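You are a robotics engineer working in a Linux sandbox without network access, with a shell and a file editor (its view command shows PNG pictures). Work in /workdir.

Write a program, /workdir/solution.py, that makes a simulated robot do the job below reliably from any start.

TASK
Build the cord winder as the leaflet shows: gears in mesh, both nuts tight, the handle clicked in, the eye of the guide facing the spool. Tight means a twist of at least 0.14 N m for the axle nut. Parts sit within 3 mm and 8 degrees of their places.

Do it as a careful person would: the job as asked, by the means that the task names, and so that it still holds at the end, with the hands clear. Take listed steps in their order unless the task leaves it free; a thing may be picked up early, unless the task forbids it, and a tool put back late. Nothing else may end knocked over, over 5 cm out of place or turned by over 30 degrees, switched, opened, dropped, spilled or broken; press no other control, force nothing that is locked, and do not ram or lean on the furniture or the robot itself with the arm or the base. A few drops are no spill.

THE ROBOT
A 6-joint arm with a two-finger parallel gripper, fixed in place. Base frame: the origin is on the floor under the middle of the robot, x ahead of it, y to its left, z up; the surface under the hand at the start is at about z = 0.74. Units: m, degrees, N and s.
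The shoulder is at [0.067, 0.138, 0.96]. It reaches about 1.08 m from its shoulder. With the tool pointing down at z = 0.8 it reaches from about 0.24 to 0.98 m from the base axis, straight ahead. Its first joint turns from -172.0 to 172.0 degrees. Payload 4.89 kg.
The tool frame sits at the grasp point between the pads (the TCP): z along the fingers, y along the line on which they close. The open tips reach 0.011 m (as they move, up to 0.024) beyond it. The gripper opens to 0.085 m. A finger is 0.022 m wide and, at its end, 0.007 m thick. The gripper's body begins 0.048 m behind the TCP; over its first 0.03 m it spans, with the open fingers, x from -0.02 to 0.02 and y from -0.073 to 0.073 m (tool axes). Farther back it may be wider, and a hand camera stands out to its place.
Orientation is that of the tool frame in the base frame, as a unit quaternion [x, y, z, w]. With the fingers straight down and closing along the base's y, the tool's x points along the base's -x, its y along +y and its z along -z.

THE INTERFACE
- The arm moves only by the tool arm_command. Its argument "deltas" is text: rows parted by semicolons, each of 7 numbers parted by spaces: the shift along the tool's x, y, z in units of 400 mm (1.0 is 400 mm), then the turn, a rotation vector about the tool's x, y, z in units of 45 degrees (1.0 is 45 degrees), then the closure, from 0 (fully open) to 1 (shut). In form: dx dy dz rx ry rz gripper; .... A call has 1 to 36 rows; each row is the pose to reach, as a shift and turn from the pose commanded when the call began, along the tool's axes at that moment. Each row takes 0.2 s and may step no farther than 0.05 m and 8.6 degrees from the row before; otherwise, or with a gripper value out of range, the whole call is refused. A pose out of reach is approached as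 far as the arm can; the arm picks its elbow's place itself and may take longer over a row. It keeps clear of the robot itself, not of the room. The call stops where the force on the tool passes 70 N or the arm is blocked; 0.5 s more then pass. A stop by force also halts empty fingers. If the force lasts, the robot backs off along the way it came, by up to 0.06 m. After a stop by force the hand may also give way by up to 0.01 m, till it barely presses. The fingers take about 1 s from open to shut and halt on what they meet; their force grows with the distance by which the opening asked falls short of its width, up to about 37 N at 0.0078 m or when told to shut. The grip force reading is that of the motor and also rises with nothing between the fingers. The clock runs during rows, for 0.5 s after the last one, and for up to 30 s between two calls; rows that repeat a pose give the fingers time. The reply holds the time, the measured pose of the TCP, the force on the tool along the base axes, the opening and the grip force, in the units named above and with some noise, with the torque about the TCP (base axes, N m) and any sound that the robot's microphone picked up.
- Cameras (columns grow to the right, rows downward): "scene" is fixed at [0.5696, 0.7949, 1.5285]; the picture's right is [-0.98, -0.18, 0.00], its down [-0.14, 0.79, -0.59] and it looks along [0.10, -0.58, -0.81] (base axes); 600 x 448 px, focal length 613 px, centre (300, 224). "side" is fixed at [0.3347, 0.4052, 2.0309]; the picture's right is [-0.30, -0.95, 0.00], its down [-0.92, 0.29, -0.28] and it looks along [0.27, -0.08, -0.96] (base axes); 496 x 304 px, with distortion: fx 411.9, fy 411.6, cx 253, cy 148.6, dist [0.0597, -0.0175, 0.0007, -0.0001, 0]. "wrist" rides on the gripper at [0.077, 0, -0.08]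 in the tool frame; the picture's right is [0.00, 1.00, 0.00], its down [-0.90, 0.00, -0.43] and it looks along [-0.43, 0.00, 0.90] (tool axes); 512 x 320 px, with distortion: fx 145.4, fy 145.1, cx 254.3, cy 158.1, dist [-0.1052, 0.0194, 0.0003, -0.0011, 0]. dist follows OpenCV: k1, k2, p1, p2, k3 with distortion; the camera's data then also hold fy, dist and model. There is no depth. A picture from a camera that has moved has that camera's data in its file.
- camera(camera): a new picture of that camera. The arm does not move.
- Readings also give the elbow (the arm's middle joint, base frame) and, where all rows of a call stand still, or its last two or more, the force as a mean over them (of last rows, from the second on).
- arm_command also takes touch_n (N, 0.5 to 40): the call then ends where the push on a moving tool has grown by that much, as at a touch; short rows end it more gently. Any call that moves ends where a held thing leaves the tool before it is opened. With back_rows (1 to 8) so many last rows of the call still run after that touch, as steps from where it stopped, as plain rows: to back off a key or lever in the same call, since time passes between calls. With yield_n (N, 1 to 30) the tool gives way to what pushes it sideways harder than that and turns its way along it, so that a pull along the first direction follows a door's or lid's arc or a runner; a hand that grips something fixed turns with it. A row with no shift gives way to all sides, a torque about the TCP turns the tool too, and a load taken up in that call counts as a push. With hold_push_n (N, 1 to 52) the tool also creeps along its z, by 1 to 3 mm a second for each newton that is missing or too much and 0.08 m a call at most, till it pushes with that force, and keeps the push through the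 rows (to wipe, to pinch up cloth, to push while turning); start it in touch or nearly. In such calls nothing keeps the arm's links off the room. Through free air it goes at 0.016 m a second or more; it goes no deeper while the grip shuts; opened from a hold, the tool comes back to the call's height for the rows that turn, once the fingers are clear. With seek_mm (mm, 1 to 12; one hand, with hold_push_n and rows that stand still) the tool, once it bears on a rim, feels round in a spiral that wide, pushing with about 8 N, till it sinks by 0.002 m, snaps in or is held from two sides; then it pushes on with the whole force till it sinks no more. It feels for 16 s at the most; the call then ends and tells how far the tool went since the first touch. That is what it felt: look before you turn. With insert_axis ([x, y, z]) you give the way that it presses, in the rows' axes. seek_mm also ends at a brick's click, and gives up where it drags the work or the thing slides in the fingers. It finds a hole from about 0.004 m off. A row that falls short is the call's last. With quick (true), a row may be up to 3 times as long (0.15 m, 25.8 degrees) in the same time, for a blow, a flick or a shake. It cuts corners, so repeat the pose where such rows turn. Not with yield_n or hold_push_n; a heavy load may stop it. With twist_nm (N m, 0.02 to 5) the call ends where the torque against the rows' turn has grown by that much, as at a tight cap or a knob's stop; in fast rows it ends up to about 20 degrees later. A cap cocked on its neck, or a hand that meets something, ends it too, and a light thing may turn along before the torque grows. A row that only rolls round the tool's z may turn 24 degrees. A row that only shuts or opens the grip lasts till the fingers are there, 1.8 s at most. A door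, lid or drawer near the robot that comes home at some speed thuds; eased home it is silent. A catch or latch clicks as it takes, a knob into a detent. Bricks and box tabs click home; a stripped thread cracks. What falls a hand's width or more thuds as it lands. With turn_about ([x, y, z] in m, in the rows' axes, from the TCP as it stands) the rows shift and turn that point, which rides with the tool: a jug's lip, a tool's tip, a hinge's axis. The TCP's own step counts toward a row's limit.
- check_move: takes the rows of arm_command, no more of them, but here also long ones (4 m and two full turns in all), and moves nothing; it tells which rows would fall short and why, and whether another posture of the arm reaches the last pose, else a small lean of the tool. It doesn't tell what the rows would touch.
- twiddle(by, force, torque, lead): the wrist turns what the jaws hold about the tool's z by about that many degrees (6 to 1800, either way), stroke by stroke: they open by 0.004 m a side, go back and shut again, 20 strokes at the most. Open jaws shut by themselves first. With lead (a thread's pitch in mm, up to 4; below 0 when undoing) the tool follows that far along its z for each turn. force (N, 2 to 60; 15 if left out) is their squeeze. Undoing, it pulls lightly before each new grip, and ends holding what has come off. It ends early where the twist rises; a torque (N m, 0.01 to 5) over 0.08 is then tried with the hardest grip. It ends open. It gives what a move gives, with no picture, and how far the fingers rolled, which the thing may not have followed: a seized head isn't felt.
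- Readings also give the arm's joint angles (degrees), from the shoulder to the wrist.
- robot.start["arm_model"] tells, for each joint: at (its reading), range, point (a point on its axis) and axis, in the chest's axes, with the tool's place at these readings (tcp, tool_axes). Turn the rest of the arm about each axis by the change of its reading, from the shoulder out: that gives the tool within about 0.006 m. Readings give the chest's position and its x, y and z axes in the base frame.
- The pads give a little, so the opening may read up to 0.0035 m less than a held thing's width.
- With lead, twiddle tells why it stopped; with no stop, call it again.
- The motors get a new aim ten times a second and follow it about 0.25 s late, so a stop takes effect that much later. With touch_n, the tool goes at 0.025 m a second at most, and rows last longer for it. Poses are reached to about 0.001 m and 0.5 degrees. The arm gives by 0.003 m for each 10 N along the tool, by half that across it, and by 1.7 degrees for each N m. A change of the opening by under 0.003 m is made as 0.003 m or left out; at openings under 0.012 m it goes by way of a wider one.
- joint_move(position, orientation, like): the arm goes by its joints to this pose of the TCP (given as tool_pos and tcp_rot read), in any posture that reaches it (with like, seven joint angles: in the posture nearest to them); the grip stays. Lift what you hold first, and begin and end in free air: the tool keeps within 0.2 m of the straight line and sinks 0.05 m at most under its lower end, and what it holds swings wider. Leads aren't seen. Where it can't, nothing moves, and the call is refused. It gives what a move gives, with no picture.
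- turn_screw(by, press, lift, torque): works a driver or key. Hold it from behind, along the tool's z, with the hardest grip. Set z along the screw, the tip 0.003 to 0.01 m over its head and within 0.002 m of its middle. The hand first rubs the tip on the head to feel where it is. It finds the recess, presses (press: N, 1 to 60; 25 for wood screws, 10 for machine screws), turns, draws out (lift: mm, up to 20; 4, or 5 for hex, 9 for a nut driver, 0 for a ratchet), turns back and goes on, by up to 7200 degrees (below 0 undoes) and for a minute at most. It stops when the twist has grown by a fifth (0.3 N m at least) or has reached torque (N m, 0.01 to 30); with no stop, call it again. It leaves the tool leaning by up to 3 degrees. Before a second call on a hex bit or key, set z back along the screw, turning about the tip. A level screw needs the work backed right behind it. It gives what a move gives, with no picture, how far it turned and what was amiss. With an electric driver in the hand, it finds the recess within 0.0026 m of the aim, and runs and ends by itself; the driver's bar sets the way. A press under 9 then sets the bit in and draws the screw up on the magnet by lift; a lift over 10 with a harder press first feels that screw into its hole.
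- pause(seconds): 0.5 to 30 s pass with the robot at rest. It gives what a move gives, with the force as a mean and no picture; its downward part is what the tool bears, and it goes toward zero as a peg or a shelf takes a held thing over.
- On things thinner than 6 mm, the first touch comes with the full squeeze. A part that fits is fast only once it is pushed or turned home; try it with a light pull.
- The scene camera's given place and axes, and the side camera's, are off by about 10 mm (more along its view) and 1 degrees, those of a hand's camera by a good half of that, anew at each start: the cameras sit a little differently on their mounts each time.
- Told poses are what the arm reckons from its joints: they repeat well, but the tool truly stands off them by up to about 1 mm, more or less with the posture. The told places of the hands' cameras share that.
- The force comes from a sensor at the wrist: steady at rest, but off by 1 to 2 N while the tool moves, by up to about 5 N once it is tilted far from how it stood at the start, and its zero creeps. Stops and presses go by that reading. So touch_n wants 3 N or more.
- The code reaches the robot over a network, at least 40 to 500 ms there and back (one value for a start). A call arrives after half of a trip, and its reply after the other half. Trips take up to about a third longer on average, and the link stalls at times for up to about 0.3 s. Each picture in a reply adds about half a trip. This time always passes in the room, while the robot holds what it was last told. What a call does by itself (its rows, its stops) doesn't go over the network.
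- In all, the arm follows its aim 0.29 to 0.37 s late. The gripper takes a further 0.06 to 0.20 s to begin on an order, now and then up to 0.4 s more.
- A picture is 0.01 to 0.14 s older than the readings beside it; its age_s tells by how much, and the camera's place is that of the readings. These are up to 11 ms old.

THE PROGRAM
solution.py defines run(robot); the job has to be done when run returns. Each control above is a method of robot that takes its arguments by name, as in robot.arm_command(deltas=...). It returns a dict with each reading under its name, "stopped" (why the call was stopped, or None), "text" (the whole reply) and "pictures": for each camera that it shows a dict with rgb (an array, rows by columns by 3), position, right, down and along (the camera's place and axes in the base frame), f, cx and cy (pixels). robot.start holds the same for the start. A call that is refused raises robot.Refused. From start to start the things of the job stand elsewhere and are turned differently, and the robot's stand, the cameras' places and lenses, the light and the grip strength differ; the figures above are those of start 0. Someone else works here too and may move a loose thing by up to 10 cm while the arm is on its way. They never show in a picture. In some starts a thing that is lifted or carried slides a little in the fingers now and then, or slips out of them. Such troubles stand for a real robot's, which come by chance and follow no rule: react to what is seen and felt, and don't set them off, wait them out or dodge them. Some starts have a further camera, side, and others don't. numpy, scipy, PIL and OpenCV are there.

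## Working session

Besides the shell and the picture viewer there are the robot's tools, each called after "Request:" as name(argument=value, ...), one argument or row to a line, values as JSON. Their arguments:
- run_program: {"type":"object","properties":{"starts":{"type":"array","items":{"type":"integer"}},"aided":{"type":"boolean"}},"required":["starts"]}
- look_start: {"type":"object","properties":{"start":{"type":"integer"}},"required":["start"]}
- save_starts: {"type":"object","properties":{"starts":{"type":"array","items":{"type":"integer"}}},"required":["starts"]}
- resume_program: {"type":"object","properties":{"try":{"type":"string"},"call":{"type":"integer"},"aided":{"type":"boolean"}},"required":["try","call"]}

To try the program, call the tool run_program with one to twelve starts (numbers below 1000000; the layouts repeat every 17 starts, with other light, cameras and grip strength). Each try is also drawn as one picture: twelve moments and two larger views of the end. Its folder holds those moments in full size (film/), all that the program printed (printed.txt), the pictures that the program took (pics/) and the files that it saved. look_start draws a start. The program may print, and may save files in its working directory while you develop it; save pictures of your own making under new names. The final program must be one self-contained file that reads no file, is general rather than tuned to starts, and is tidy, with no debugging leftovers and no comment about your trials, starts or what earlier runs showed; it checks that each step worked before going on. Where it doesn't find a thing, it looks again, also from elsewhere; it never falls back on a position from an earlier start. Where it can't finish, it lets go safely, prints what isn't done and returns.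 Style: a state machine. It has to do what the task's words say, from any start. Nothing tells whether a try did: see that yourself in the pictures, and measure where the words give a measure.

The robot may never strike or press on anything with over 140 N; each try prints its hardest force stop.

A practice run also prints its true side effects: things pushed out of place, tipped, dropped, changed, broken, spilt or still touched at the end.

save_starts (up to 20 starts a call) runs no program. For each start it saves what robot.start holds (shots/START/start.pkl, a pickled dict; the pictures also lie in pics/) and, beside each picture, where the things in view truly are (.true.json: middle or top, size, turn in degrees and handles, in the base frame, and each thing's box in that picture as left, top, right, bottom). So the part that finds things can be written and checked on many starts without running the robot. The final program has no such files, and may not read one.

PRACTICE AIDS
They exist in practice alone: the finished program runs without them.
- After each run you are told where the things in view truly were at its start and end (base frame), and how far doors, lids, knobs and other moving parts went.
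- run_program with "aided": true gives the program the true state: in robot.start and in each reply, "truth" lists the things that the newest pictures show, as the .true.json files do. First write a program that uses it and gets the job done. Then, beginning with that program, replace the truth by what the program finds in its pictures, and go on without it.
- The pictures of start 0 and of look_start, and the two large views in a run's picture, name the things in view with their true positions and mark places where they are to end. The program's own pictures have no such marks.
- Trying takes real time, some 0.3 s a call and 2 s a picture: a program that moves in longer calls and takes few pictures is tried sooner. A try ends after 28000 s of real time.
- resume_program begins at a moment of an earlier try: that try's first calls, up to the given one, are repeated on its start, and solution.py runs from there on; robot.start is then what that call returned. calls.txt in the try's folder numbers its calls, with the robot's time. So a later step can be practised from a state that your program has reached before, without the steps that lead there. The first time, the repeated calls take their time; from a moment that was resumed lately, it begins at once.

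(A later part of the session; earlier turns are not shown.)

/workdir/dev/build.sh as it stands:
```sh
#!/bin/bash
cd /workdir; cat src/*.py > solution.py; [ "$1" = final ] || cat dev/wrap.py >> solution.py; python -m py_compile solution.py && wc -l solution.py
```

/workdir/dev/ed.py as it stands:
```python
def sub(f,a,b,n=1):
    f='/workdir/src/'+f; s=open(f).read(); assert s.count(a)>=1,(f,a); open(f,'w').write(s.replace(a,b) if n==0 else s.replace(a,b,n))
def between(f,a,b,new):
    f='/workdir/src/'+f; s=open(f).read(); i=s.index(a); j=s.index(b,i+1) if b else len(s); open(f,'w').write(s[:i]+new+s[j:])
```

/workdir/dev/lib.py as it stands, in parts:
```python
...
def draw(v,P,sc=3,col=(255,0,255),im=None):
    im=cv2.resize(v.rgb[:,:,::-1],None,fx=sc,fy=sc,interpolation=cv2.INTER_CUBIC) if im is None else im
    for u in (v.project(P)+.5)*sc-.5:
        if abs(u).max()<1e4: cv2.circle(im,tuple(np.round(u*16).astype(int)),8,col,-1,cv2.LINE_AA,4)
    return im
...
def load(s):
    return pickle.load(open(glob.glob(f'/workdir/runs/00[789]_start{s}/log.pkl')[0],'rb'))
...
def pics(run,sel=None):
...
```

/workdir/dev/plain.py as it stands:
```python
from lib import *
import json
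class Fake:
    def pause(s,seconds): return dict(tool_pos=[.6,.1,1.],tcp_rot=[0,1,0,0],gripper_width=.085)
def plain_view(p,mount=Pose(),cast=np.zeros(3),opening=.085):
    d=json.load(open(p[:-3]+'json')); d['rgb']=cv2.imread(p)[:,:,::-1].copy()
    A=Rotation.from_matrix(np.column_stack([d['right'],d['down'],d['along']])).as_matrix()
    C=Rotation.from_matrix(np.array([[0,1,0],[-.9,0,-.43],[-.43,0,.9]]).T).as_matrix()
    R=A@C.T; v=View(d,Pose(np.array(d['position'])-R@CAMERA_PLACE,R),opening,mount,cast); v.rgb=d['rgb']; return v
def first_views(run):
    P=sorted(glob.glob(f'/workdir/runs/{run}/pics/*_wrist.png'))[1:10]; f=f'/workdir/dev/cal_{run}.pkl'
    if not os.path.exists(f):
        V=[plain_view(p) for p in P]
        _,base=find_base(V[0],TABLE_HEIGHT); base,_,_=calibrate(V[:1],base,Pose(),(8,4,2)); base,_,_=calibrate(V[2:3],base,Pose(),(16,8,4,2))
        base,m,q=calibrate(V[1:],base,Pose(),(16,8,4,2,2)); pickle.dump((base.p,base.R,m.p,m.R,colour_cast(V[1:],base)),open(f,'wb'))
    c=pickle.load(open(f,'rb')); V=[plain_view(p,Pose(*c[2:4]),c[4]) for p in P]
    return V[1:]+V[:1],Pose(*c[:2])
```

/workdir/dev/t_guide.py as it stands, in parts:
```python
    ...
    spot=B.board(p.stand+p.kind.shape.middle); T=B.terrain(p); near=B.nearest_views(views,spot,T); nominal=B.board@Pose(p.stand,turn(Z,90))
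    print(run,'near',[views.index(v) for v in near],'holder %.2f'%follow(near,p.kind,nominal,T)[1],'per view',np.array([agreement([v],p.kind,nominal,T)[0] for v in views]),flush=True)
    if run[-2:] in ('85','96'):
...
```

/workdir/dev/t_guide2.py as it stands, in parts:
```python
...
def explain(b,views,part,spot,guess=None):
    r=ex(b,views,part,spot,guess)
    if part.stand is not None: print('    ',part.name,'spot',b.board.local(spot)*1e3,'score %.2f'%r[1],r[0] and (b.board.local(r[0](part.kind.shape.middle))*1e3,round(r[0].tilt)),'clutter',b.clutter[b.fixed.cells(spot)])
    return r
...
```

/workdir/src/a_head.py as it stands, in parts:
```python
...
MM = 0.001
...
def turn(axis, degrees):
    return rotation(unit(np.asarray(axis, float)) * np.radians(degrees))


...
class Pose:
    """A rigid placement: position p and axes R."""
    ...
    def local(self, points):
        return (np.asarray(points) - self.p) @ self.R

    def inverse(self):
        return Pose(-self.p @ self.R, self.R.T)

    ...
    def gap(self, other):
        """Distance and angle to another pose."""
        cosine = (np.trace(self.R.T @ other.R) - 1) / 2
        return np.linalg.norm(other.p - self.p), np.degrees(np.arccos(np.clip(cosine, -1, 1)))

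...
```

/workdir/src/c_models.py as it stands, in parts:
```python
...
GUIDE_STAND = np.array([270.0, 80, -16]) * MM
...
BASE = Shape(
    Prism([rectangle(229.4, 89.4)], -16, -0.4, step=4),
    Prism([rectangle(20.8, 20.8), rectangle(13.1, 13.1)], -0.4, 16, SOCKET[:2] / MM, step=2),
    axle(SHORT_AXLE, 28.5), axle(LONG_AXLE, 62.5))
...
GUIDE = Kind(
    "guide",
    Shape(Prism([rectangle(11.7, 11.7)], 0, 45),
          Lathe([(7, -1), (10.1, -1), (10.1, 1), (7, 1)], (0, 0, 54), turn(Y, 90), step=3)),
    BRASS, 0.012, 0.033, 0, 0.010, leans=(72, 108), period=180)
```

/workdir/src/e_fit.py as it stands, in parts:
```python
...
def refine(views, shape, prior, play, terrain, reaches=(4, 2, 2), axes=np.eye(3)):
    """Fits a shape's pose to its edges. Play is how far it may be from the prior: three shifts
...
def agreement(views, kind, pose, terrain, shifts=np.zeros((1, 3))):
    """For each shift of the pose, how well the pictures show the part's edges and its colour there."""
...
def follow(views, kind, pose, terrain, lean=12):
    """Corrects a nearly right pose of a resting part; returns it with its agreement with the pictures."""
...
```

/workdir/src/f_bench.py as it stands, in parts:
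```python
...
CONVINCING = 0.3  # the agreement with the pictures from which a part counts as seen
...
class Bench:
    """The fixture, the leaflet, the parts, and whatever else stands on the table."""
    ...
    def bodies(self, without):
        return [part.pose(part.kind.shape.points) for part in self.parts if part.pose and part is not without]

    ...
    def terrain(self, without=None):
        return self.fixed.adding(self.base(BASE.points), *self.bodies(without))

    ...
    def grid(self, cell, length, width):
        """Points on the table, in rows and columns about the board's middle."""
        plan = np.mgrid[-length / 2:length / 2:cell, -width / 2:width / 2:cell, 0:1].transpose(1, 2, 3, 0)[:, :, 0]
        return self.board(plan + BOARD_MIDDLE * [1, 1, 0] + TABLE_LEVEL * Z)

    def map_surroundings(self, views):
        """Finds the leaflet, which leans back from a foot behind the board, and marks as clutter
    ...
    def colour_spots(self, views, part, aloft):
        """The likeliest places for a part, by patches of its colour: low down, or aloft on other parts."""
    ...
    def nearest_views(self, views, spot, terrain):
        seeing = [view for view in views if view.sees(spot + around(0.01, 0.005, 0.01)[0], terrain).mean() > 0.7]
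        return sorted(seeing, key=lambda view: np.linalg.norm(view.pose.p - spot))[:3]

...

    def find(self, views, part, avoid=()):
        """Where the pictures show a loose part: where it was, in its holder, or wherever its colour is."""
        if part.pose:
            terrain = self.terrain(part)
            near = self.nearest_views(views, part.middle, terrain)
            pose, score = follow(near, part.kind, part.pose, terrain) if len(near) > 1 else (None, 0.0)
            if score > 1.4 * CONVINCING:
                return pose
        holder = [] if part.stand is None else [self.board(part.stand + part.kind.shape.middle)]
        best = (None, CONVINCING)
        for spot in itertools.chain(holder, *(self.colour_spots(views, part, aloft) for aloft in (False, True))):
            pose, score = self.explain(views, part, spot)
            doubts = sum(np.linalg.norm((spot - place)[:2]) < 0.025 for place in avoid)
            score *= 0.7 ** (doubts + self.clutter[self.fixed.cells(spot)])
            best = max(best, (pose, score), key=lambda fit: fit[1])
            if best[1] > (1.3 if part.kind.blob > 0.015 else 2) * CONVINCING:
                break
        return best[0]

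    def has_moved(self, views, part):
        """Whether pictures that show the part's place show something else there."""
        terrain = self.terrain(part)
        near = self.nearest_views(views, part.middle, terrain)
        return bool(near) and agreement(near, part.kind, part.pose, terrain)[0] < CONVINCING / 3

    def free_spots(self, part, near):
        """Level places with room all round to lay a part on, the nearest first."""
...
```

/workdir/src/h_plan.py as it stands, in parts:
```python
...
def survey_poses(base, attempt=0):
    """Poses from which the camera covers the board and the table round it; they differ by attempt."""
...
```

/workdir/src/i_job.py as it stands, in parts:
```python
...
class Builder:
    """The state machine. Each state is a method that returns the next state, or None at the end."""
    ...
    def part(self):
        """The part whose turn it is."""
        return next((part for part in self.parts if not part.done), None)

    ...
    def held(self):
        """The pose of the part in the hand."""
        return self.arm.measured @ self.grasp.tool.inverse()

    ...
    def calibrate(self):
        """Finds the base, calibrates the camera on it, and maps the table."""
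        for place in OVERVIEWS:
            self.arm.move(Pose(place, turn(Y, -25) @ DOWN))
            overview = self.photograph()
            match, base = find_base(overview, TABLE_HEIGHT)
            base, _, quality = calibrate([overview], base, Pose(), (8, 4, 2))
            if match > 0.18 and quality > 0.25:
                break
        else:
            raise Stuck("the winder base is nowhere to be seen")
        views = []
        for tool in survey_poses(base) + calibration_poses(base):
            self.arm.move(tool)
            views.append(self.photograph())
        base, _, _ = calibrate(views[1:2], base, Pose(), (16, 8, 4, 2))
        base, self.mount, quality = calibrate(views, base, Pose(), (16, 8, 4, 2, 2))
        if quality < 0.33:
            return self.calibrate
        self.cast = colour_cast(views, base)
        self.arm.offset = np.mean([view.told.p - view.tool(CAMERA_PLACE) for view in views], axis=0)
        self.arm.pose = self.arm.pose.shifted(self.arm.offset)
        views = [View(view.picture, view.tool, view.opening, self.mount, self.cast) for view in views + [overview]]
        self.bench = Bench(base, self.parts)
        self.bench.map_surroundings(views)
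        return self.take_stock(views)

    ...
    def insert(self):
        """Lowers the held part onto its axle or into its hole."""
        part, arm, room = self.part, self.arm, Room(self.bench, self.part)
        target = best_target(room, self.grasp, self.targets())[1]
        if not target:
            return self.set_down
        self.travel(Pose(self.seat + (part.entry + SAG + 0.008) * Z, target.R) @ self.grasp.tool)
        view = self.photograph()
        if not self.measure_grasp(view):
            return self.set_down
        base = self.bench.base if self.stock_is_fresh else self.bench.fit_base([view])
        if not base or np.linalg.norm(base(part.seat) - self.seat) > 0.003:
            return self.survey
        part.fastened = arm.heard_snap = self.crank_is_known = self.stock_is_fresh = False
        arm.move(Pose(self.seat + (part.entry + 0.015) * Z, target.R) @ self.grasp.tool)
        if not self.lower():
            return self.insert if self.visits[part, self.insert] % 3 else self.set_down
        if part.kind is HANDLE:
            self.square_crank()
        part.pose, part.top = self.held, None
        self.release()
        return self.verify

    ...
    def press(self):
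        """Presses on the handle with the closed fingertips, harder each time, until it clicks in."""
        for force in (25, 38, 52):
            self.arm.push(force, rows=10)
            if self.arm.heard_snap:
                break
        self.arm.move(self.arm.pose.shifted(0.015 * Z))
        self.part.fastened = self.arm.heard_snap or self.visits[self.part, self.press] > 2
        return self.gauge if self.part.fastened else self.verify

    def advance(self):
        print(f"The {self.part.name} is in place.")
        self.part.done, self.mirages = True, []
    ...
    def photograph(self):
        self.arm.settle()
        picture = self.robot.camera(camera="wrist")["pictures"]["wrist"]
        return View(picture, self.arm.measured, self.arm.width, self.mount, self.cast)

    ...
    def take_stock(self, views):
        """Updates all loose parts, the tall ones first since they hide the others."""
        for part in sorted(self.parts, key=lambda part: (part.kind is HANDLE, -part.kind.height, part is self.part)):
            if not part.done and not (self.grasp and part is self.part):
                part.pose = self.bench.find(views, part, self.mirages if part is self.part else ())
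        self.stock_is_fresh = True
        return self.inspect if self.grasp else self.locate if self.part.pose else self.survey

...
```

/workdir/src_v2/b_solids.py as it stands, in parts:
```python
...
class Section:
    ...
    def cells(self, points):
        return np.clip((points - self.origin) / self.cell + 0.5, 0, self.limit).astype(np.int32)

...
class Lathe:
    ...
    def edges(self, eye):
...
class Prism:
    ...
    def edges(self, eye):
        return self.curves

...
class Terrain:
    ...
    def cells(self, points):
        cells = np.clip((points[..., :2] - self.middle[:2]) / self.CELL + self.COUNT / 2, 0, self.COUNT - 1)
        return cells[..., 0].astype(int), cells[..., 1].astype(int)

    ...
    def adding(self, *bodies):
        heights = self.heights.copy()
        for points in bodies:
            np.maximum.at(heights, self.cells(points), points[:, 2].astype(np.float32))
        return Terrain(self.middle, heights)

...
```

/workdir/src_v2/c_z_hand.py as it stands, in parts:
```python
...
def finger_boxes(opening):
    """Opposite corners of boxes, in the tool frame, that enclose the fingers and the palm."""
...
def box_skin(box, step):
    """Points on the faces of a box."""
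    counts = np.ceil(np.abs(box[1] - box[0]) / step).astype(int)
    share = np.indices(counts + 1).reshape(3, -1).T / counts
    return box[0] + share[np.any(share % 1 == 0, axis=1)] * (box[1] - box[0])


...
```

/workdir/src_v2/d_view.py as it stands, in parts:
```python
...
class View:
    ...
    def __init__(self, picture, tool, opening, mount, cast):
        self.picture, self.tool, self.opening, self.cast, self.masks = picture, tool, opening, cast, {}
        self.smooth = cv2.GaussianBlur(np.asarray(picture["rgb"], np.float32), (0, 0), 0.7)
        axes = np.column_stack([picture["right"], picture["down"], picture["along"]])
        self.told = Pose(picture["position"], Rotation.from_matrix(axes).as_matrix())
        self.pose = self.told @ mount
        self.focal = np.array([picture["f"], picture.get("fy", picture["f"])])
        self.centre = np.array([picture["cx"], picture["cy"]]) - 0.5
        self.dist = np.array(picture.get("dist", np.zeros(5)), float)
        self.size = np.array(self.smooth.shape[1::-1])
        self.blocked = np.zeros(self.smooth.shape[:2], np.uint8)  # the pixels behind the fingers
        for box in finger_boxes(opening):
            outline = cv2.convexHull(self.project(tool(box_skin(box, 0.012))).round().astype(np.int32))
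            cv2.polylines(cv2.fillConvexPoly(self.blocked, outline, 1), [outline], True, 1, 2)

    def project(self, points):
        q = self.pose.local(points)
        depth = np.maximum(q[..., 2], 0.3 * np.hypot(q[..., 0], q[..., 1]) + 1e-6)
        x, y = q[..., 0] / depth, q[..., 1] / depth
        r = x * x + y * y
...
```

```bash
cd /workdir/dev; export OMP_NUM_THREADS=1 OPENBLAS_NUM_THREADS=1; cat > t_guide3.py <<'E'
from plain import *
ex=Bench.explain
def explain(b,views,part,spot,guess=None):
    r=ex(b,views,part,spot,guess)
    if part.kind is GUIDE and loud: print('    ',part.name,'spot',b.board.local(spot)*1e3,'score %.2f'%r[1],r[0] and (b.board.local(r[0](part.kind.shape.middle))*1e3,round(r[0].tilt)),'clutter',b.clutter[b.fixed.cells(spot)],'views',[views.index(v) for v in b.nearest_views(views,spot,b.terrain(part))])
    return r
Bench.explain=explain
for run in sys.argv[1:]:
    loud=False
    views,base=first_views(run); J=Builder(Fake()); B=J.bench=Bench(base,J.parts); B.map_surroundings(views); print(run); J.take_stock(views); loud=True
    P=sorted(glob.glob(f'/workdir/runs/{run}/pics/*_wrist.png')); first=survey_poses(base,1)[0]
    for i,q in enumerate(P):
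        if plain_view(q).tool.gap(first)[0]<.005:
            print('  survey at picture',i,'of',len(P)); V=[plain_view(p,views[0].told.inverse()@views[0].pose,views[0].cast) for p in P[i:i+5]]
            g=J.parts[6]; print('   per view',np.array([agreement([v],GUIDE,g.pose,B.terrain(g))[0] for v in V])); r=B.find(V,g); print('   ->',r and base.local(r.p)*1e3)
E
timeout 550 python t_guide3.py 015_start85 015_start96
```

```text
015_start85
  survey at picture 15 of 75
   per view [ 0.61  0.    0.47  0.44 -0.  ]
     guide spot [270.    80.    13.95] score 0.32 (array([270.59,  79.32,   8.86]), 102) clutter False views [3, 4, 2]
     guide spot [270.  79.  -8.] score 0.31 (array([281.94,  84.82,   4.25]), 111) clutter False views [3, 4, 2]
     guide spot [291.  88.  -8.] score 0.32 (array([269.89,  79.2 ,  10.14]), 101) clutter False views [4, 3, 2]
     guide spot [390.   7. -17.] score 0.47 (array([418.81,  -9.62, -14.54]), 90) clutter False views [4, 3, 2]
     guide spot [-477.  115.  -17.] score 0.33 (array([-477.93,  120.78,    5.05]), 0) clutter True views [0, 1, 2]
   -> [389.74  -2.41 -14.54]
  survey at picture 63 of 75
   per view [0.57 0.   0.46 0.47 0.37]
   -> [269.76  79.61 -16.  ]
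015_start96
  survey at picture 29 of 78
   per view [0.58 0.   0.43 0.39 0.35]
     guide spot [270.    80.    13.95] score 0.41 (array([269.74,  79.91,  14.38]), 0) clutter False views [3, 4, 2]
     guide spot [270.  82.  -8.] score 0.41 (array([269.74,  79.91,  14.38]), 0) clutter False views [3, 4, 2]
     guide spot [387. 196. -17.] score 0.32 (array([382.78, 173.88, -19.65]), 90) clutter False views [4, 2, 0]
     guide spot [396.  -2. -17.] score 0.49 (array([419.57,  -9.18, -14.6 ]), 90) clutter False views [4, 3, 2]
     guide spot [-477.  115.  -17.] score 0.35 (array([-499.76,  129.65,  -14.68]), 90) clutter True views [0, 1, 2]
   -> [390.32  -2.71 -14.6 ]
  survey at picture 66 of 78
   per view [0.59 0.   0.41 0.4  0.37]
     guide spot [270.    80.    13.95] score 0.40 (array([269.6 ,  80.62,  15.63]), 0) clutter False views [3, 4, 2]
     guide spot [270.  79.  -8.] score 0.40 (array([269.6 ,  80.62,  15.63]), 0) clutter False views [3, 4, 2]
     guide spot [-48.   1.  20.] score 0.30 (array([-59.88,   2.94,  29.55]), 0) clutter False views [1, 2, 3]
     guide spot [387. 196. -17.] score 0.31 (array([382.68, 174.55, -18.85]), 90) clutter False views [4, 2, 0]
     guide spot [396.  -2. -17.] score 0.49 (array([420.68,  -9.3 , -14.  ]), 90) clutter False views [4, 3, 2]
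     guide spot [-51.    1.   48.5] score 0.30 (array([-59.79,   2.92,  29.55]), 0) clutter False views [1, 2, 3]
     guide spot [33.   1.  82.5] score 0.16 (array([22.39, -4.17, 64.94]), 90) clutter False views [3, 2, 4]
     guide spot [-30.   -8.   36.5] score 0.25 (array([-40.6 ,   5.98,  59.21]), 0) clutter False views [1, 2, 3]
     guide spot [75. -2. 24.] score 0.07 (array([52.21, 11.44, 17.94]), 90) clutter False views [3, 2, 4]
   -> [391.43  -2.86 -14.  ]
```

```bash
cd /workdir/dev; export OMP_NUM_THREADS=1 OPENBLAS_NUM_THREADS=1; cat > t_guide4.py <<'E'
from plain import *
ims=[]
for run,i in (('015_start85',15),('015_start96',29)):
    views,base=first_views(run); J=Builder(Fake()); B=J.bench=Bench(base,J.parts); B.map_surroundings(views)
    P=sorted(glob.glob(f'/workdir/runs/{run}/pics/*_wrist.png'))
    V=[plain_view(p,views[0].told.inverse()@views[0].pose,views[0].cast) for p in P[i:i+5]]
    print([B.clutter[B.fixed.cells(base(np.array(p)*MM))] for p in ((419,-9,0),(390,7,0),(383,174,0),(-500,130,0))])
    g=B.grid(.008,1.2,.6); pts=g[B.clutter[B.fixed.cells(g)]]
    pose=B.board@Pose(GUIDE_STAND,turn(Z,90)); v=V[4]
    im=draw(v,pts,2); im=draw(v,pose(GUIDE.shape.edges(pose.local(v.pose.p),60)[0]),2,(0,0,255),im); ims.append(im[:460,:760])
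cv2.imwrite('g4.png',np.hstack(ims))
E
python t_guide4.py
```

```text
[np.True_, np.False_, np.False_, np.True_]
[np.True_, np.True_, np.False_, np.True_]
```

View /workdir/dev/g4.png

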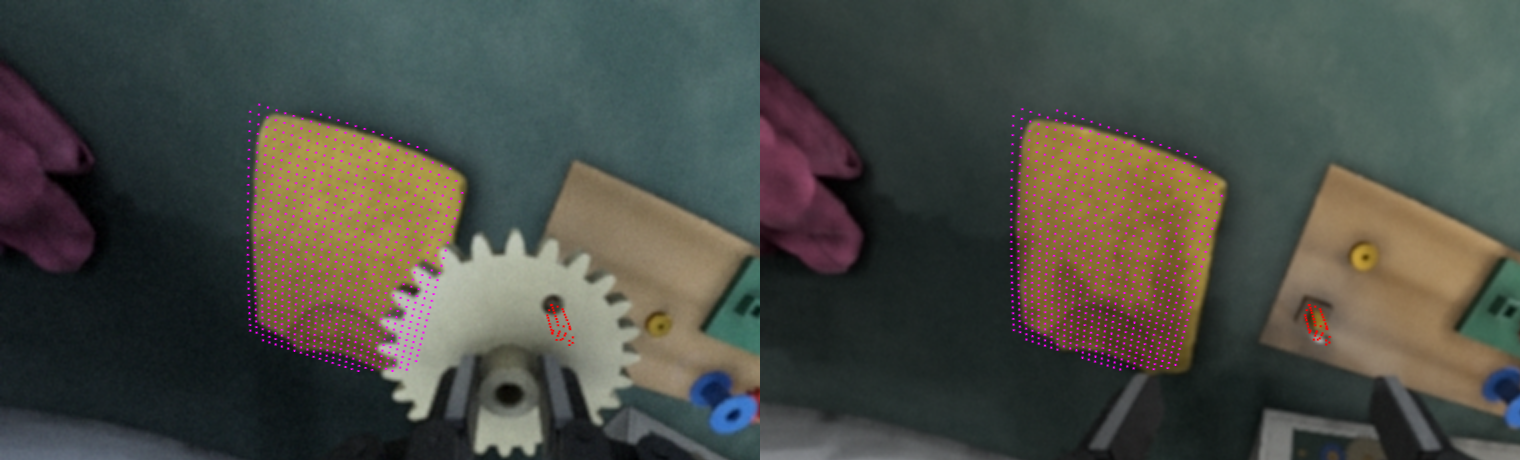

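```bash
cd /workdir; rm -rf src_v3; cp -r src src_v3; cd dev; export OMP_NUM_THREADS=1 OPENBLAS_NUM_THREADS=1; python - <<'E'
from ed import *
sub('d_view.py',"""        self.blocked = np.zeros(self.smooth.shape[:2], np.uint8)  # the pixels behind the fingers
        for box in finger_boxes(opening):
            outline = cv2.convexHull(self.project(tool(box_skin(box, 0.012))).round().astype(np.int32))
            cv2.polylines(cv2.fillConvexPoly(self.blocked, outline, 1), [outline], True, 1, 2)
""","""        self.blocked = np.zeros(self.smooth.shape[:2], np.uint8)
        for box in finger_boxes(opening):
            self.block(tool(box_skin(box, 0.012)))

    def block(self, body):
        \"\"\"Marks the pixels that a finger or a held part covers.\"\"\"
        outline = cv2.convexHull(self.project(body).round().astype(np.int32))
        cv2.polylines(cv2.fillConvexPoly(self.blocked, outline, 1), [outline], True, 1, 2)
""")
sub('i_job.py',"""            views.append(self.photograph())
        return views

    def look_at""","""            views.append(self.photograph())
            if self.grasp:
                views[-1].block(self.held(self.part.kind.shape.hull))
        return views

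    def look_at""")
sub('i_job.py',"""        base = self.bench.base if self.stock_is_fresh""","""        view.block(self.held(part.kind.shape.hull))
        base = self.bench.base if self.stock_is_fresh""")
between('f_bench.py',"    def find(self, views, part","    def has_moved",'''    def find(self, views, part, avoid=()):
        """Where the pictures show a loose part: where it was, in its holder, or wherever its colour is."""

        def weighed(pose, score):
            if not pose:
                return None, 0.0
            middle = pose(part.kind.shape.middle)
            doubts = sum(np.linalg.norm((middle - place)[:2]) < 0.025 for place in avoid)
            return pose, score * 0.7 ** (doubts + self.clutter[self.fixed.cells(middle)])

        fits = [(None, CONVINCING)]
        if part.pose:
            terrain = self.terrain(part)
            near = self.nearest_views(views, part.middle, terrain)
            pose, score = weighed(*follow(near, part.kind, part.pose, terrain)) if len(near) > 1 else (None, 0.0)
            if score > 1.4 * CONVINCING:
                return pose
            fits.append((pose, 1.25 * score))  # most likely it has stayed there
        holder = [] if part.stand is None else [self.board(part.stand + part.kind.shape.middle)]
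        for spot in itertools.chain(holder, *(self.colour_spots(views, part, aloft) for aloft in (False, True))):
            fits.append(weighed(*self.explain(views, part, spot)))
            if fits[-1][1] > (1.3 if part.kind.blob > 0.015 else 2) * CONVINCING:
                break
        return max(fits, key=lambda fit: fit[1])[0]

''')
E
cat > t_block.py <<'E'
from lib import *
for f in sorted(glob.glob('/workdir/runs/01[34]*/pics.pkl')):
    run=f.split('/')[-2]; D=[]; h=open(f,'rb')
    while True:
        try: d=pickle.load(h); D.append((d['state'],d['part']))
        except EOFError: break
    I=[i for i in range(1,len(D)) if D[i][0]=='insert' and D[i-1][0]!='insert']; V=pics(run,I); out=run
    class Fake:
        def pause(s,seconds): return dict(tool_pos=[.6,.1,1.],tcp_rot=[0,1,0,0],gripper_width=.085)
    for i in I:
        v=V[i]; J=Builder(Fake()); B=Bench(v.base,J.parts)
        for p,(pose,done,seat) in zip(J.parts,v.d['parts']): p.pose=pose and Pose(*pose); p.done=done
        p=J.part; p.pose=v.tool@Pose(*v.d['grasp'][0]).inverse(); T=B.fixed.adding(*B.bodies(None)); r=[]
        for k in (0,1):
            if k: v.block(p.pose(p.kind.shape.hull))
            b,q=refine([v],BASE,B.base,(40,40,0,0,0,20),T,(8,4,2)); r.append(f'{q:.2f},{np.linalg.norm(b(p.seat)-B.base(p.seat))*1e3:.1f}')
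        out+=' | '+'>'.join(r)
    print(out,flush=True)
E
python t_block.py; timeout 300 python t_guide3.py 015_start85 015_start96 | grep -v spot
```

```text
013_start55 | 0.58,1.1>0.59,1.2 | 0.52,0.3>0.52,0.3 | 0.53,0.2>0.53,0.2 | 0.49,0.5>0.49,0.5 | 0.44,0.8>0.44,0.8 | 0.57,0.6>0.57,0.6 | 0.58,0.4>0.58,0.4 | 0.58,0.4>0.58,0.4 | 0.59,0.5>0.59,0.5 | 0.64,0.7>0.64,0.7 | 0.56,0.5>0.56,0.5
013_start56 | 0.60,0.6>0.63,0.6 | 0.53,0.6>0.54,0.6 | 0.55,0.2>0.55,0.1 | 0.44,0.2>0.44,0.2 | 0.44,0.5>0.44,0.5 | 0.46,0.7>0.46,0.7 | 0.44,0.4>0.44,0.4 | 0.51,0.6>0.57,0.7 | 0.55,0.6>0.55,0.6
013_start57 | 0.66,0.4>0.66,0.4 | 0.54,0.6>0.54,0.5 | 0.54,0.2>0.54,0.1 | 0.47,1.7>0.47,1.7 | 0.46,2.7>0.46,2.7 | 0.44,1.2>0.44,1.2 | 0.62,0.3>0.62,0.3 | 0.49,2.3>0.49,2.3 | 0.57,0.2>0.58,0.2
013_start59 | 0.51,0.9>0.51,0.9 | 0.45,0.1>0.45,0.1 | 0.42,0.3>0.42,0.3 | 0.38,0.9>0.38,0.9 | 0.39,0.4>0.39,0.4 | 0.45,0.3>0.45,0.3 | 0.44,0.5>0.44,0.5 | 0.34,0.9>0.35,0.8 | 0.53,0.9>0.53,0.9
013_start63 | 0.59,0.3>0.60,0.4 | 0.50,0.3>0.50,0.3 | 0.54,0.8>0.55,0.8 | 0.34,0.2>0.34,0.2 | 0.42,1.6>0.42,1.6 | 0.51,0.9>0.51,0.9 | 0.47,0.6>0.52,0.7 | 0.45,1.4>0.45,1.4 | 0.56,0.3>0.56,0.3
013_start66 | 0.52,0.9>0.56,0.9 | 0.49,0.2>0.49,0.2 | 0.53,0.1>0.52,0.1 | 0.54,0.2>0.54,0.2 | 0.61,1.2>0.66,1.2 | 0.49,0.4>0.49,0.4 | 0.58,0.5>0.58,0.5 | 0.58,0.1>0.58,0.1
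014_start60 | 0.56,1.0>0.57,1.0 | 0.47,0.6>0.47,0.6 | 0.47,0.8>0.47,0.8 | 0.50,0.3>0.50,0.3 | 0.54,0.5>0.54,0.5 | 0.34,1.1>0.54,0.4 | 0.49,0.6>0.49,0.6
014_start68 | 0.54,0.7>0.54,0.8 | 0.54,0.5>0.54,0.6 | 0.51,0.4>0.51,0.3 | 0.57,1.0>0.57,1.0 | 0.63,0.4>0.63,0.4 | 0.39,1.2>0.40,1.3 | 0.58,0.6>0.58,0.6
014_start69 | 0.62,0.7>0.64,0.7 | 0.51,0.6>0.52,0.6 | 0.57,0.1>0.57,0.1 | 0.59,0.1>0.59,0.1 | 0.61,0.5>0.61,0.5 | 0.59,0.7>0.59,0.7 | 0.60,0.4>0.60,0.4
014_start70 | 0.66,1.1>0.72,1.1 | 0.60,0.1>0.60,0.1 | 0.62,0.2>0.62,0.2 | 0.57,0.5>0.57,0.5 | 0.66,0.2>0.66,0.2 | 0.37,1.2>0.59,0.5 | 0.53,0.8>0.53,0.8
014_start71 | 0.59,0.9>0.63,0.9 | 0.56,0.4>0.56,0.5 | 0.56,1.0>0.56,1.0 | 0.53,1.3>0.53,1.3 | 0.63,0.3>0.63,0.3 | 0.71,1.0>0.71,1.0 | 0.63,0.3>0.63,0.3
014_start74 | 0.58,0.5>0.58,0.5 | 0.54,0.5>0.54,0.5 | 0.55,0.7>0.55,0.7 | 0.56,0.3>0.56,0.3 | 0.59,0.1>0.59,0.1 | 0.51,0.2>0.51,0.2 | 0.56,0.6>0.56,0.6
014_start75 | 0.66,0.1>0.66,0.1 | 0.56,0.2>0.56,0.2 | 0.54,0.3>0.54,0.3 | 0.59,1.2>0.59,1.2 | 0.61,0.1>0.61,0.1 | 0.61,0.8>0.61,0.8 | 0.58,0.3>0.58,0.3
014_start77 | 0.62,0.4>0.63,0.4 | 0.56,0.6>0.56,0.6 | 0.54,0.3>0.54,0.3 | 0.56,0.6>0.56,0.6 | 0.59,0.3>0.59,0.3 | 0.54,0.6>0.54,0.6 | 0.56,0.9>0.63,1.0 | 0.62,0.5>0.63,0.5
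014_start78 | 0.62,0.7>0.62,0.7 | 0.57,0.2>0.57,0.2 | 0.55,0.4>0.56,0.4 | 0.50,0.8>0.50,0.8 | 0.63,0.6>0.63,0.6 | 0.65,1.6>0.65,1.6 | 0.60,0.6>0.60,0.6
014_start81 | 0.41,1.2>0.43,1.1 | 0.44,0.1>0.44,0.1 | 0.46,0.4>0.46,0.4 | 0.46,0.5>0.46,0.5 | 0.53,0.7>0.53,0.7 | 0.43,0.6>0.43,0.6 | 0.53,0.2>0.53,0.2
014_start82 | 0.70,0.2>0.70,0.2 | 0.59,0.6>0.60,0.6 | 0.57,0.1>0.58,0.1 | 0.53,0.1>0.53,0.1 | 0.68,0.5>0.68,0.5 | 0.72,0.1>0.72,0.1 | 0.67,0.7>0.67,0.7
014_start84 | 0.61,0.7>0.61,0.8 | 0.54,0.7>0.55,0.7 | 0.54,0.7>0.54,0.6 | 0.55,1.2>0.55,1.2 | 0.55,0.4>0.55,0.4 | 0.61,1.0>0.61,1.0 | 0.59,0.4>0.59,0.4
015_start85
  survey at picture 15 of 75
   per view [ 0.61  0.    0.47  0.44 -0.  ]
   -> [270.65  79.93 -16.74]
  survey at picture 63 of 75
   per view [0.57 0.   0.46 0.47 0.37]
   -> [269.76  79.61 -16.  ]
015_start96
  survey at picture 29 of 78
   per view [0.58 0.   0.43 0.39 0.35]
   -> [269.71  79.93 -15.64]
  survey at picture 66 of 78
   per view [0.59 0.   0.41 0.4  0.37]
   -> [269.54  80.69 -14.68]
```

```bash
cd /workdir/dev; export OMP_NUM_THREADS=1 OPENBLAS_NUM_THREADS=1; python - <<'E'
from ed import *
sub('i_job.py',"""        self.part.fastened = self.arm.heard_snap or self.visits[self.part, self.press] > 2
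        return self.gauge if self.part.fastened else self.verify
""","""        self.part.fastened = self.arm.heard_snap or self.visits[self.part, self.press] > 2
        if self.part.fastened and not self.arm.heard_snap:
            print("No click was heard under the hardest press: the handle is judged by its height alone.")
        return self.gauge if self.part.fastened else self.verify
""")
E
timeout 560 python t_stock.py 1 > s2.txt 2>&1; paste s1.txt s2.txt | awk '{d=0; for(i=2;i<=8;i++) if($i!=$(i+9)) d=1; if(d) print}'; wc -l s2.txt; cd ..; dev/build.sh final; awk 'length>120' solution.py
```

```text
014_start78     0.7   1.3   1.0   1.0 417.2   9.4   3.1 cpu19	014_start78     0.7   1.3   1.0   1.0 259.4   9.4   3.1 cpu22
27 s2.txt
1693 solution.py
```

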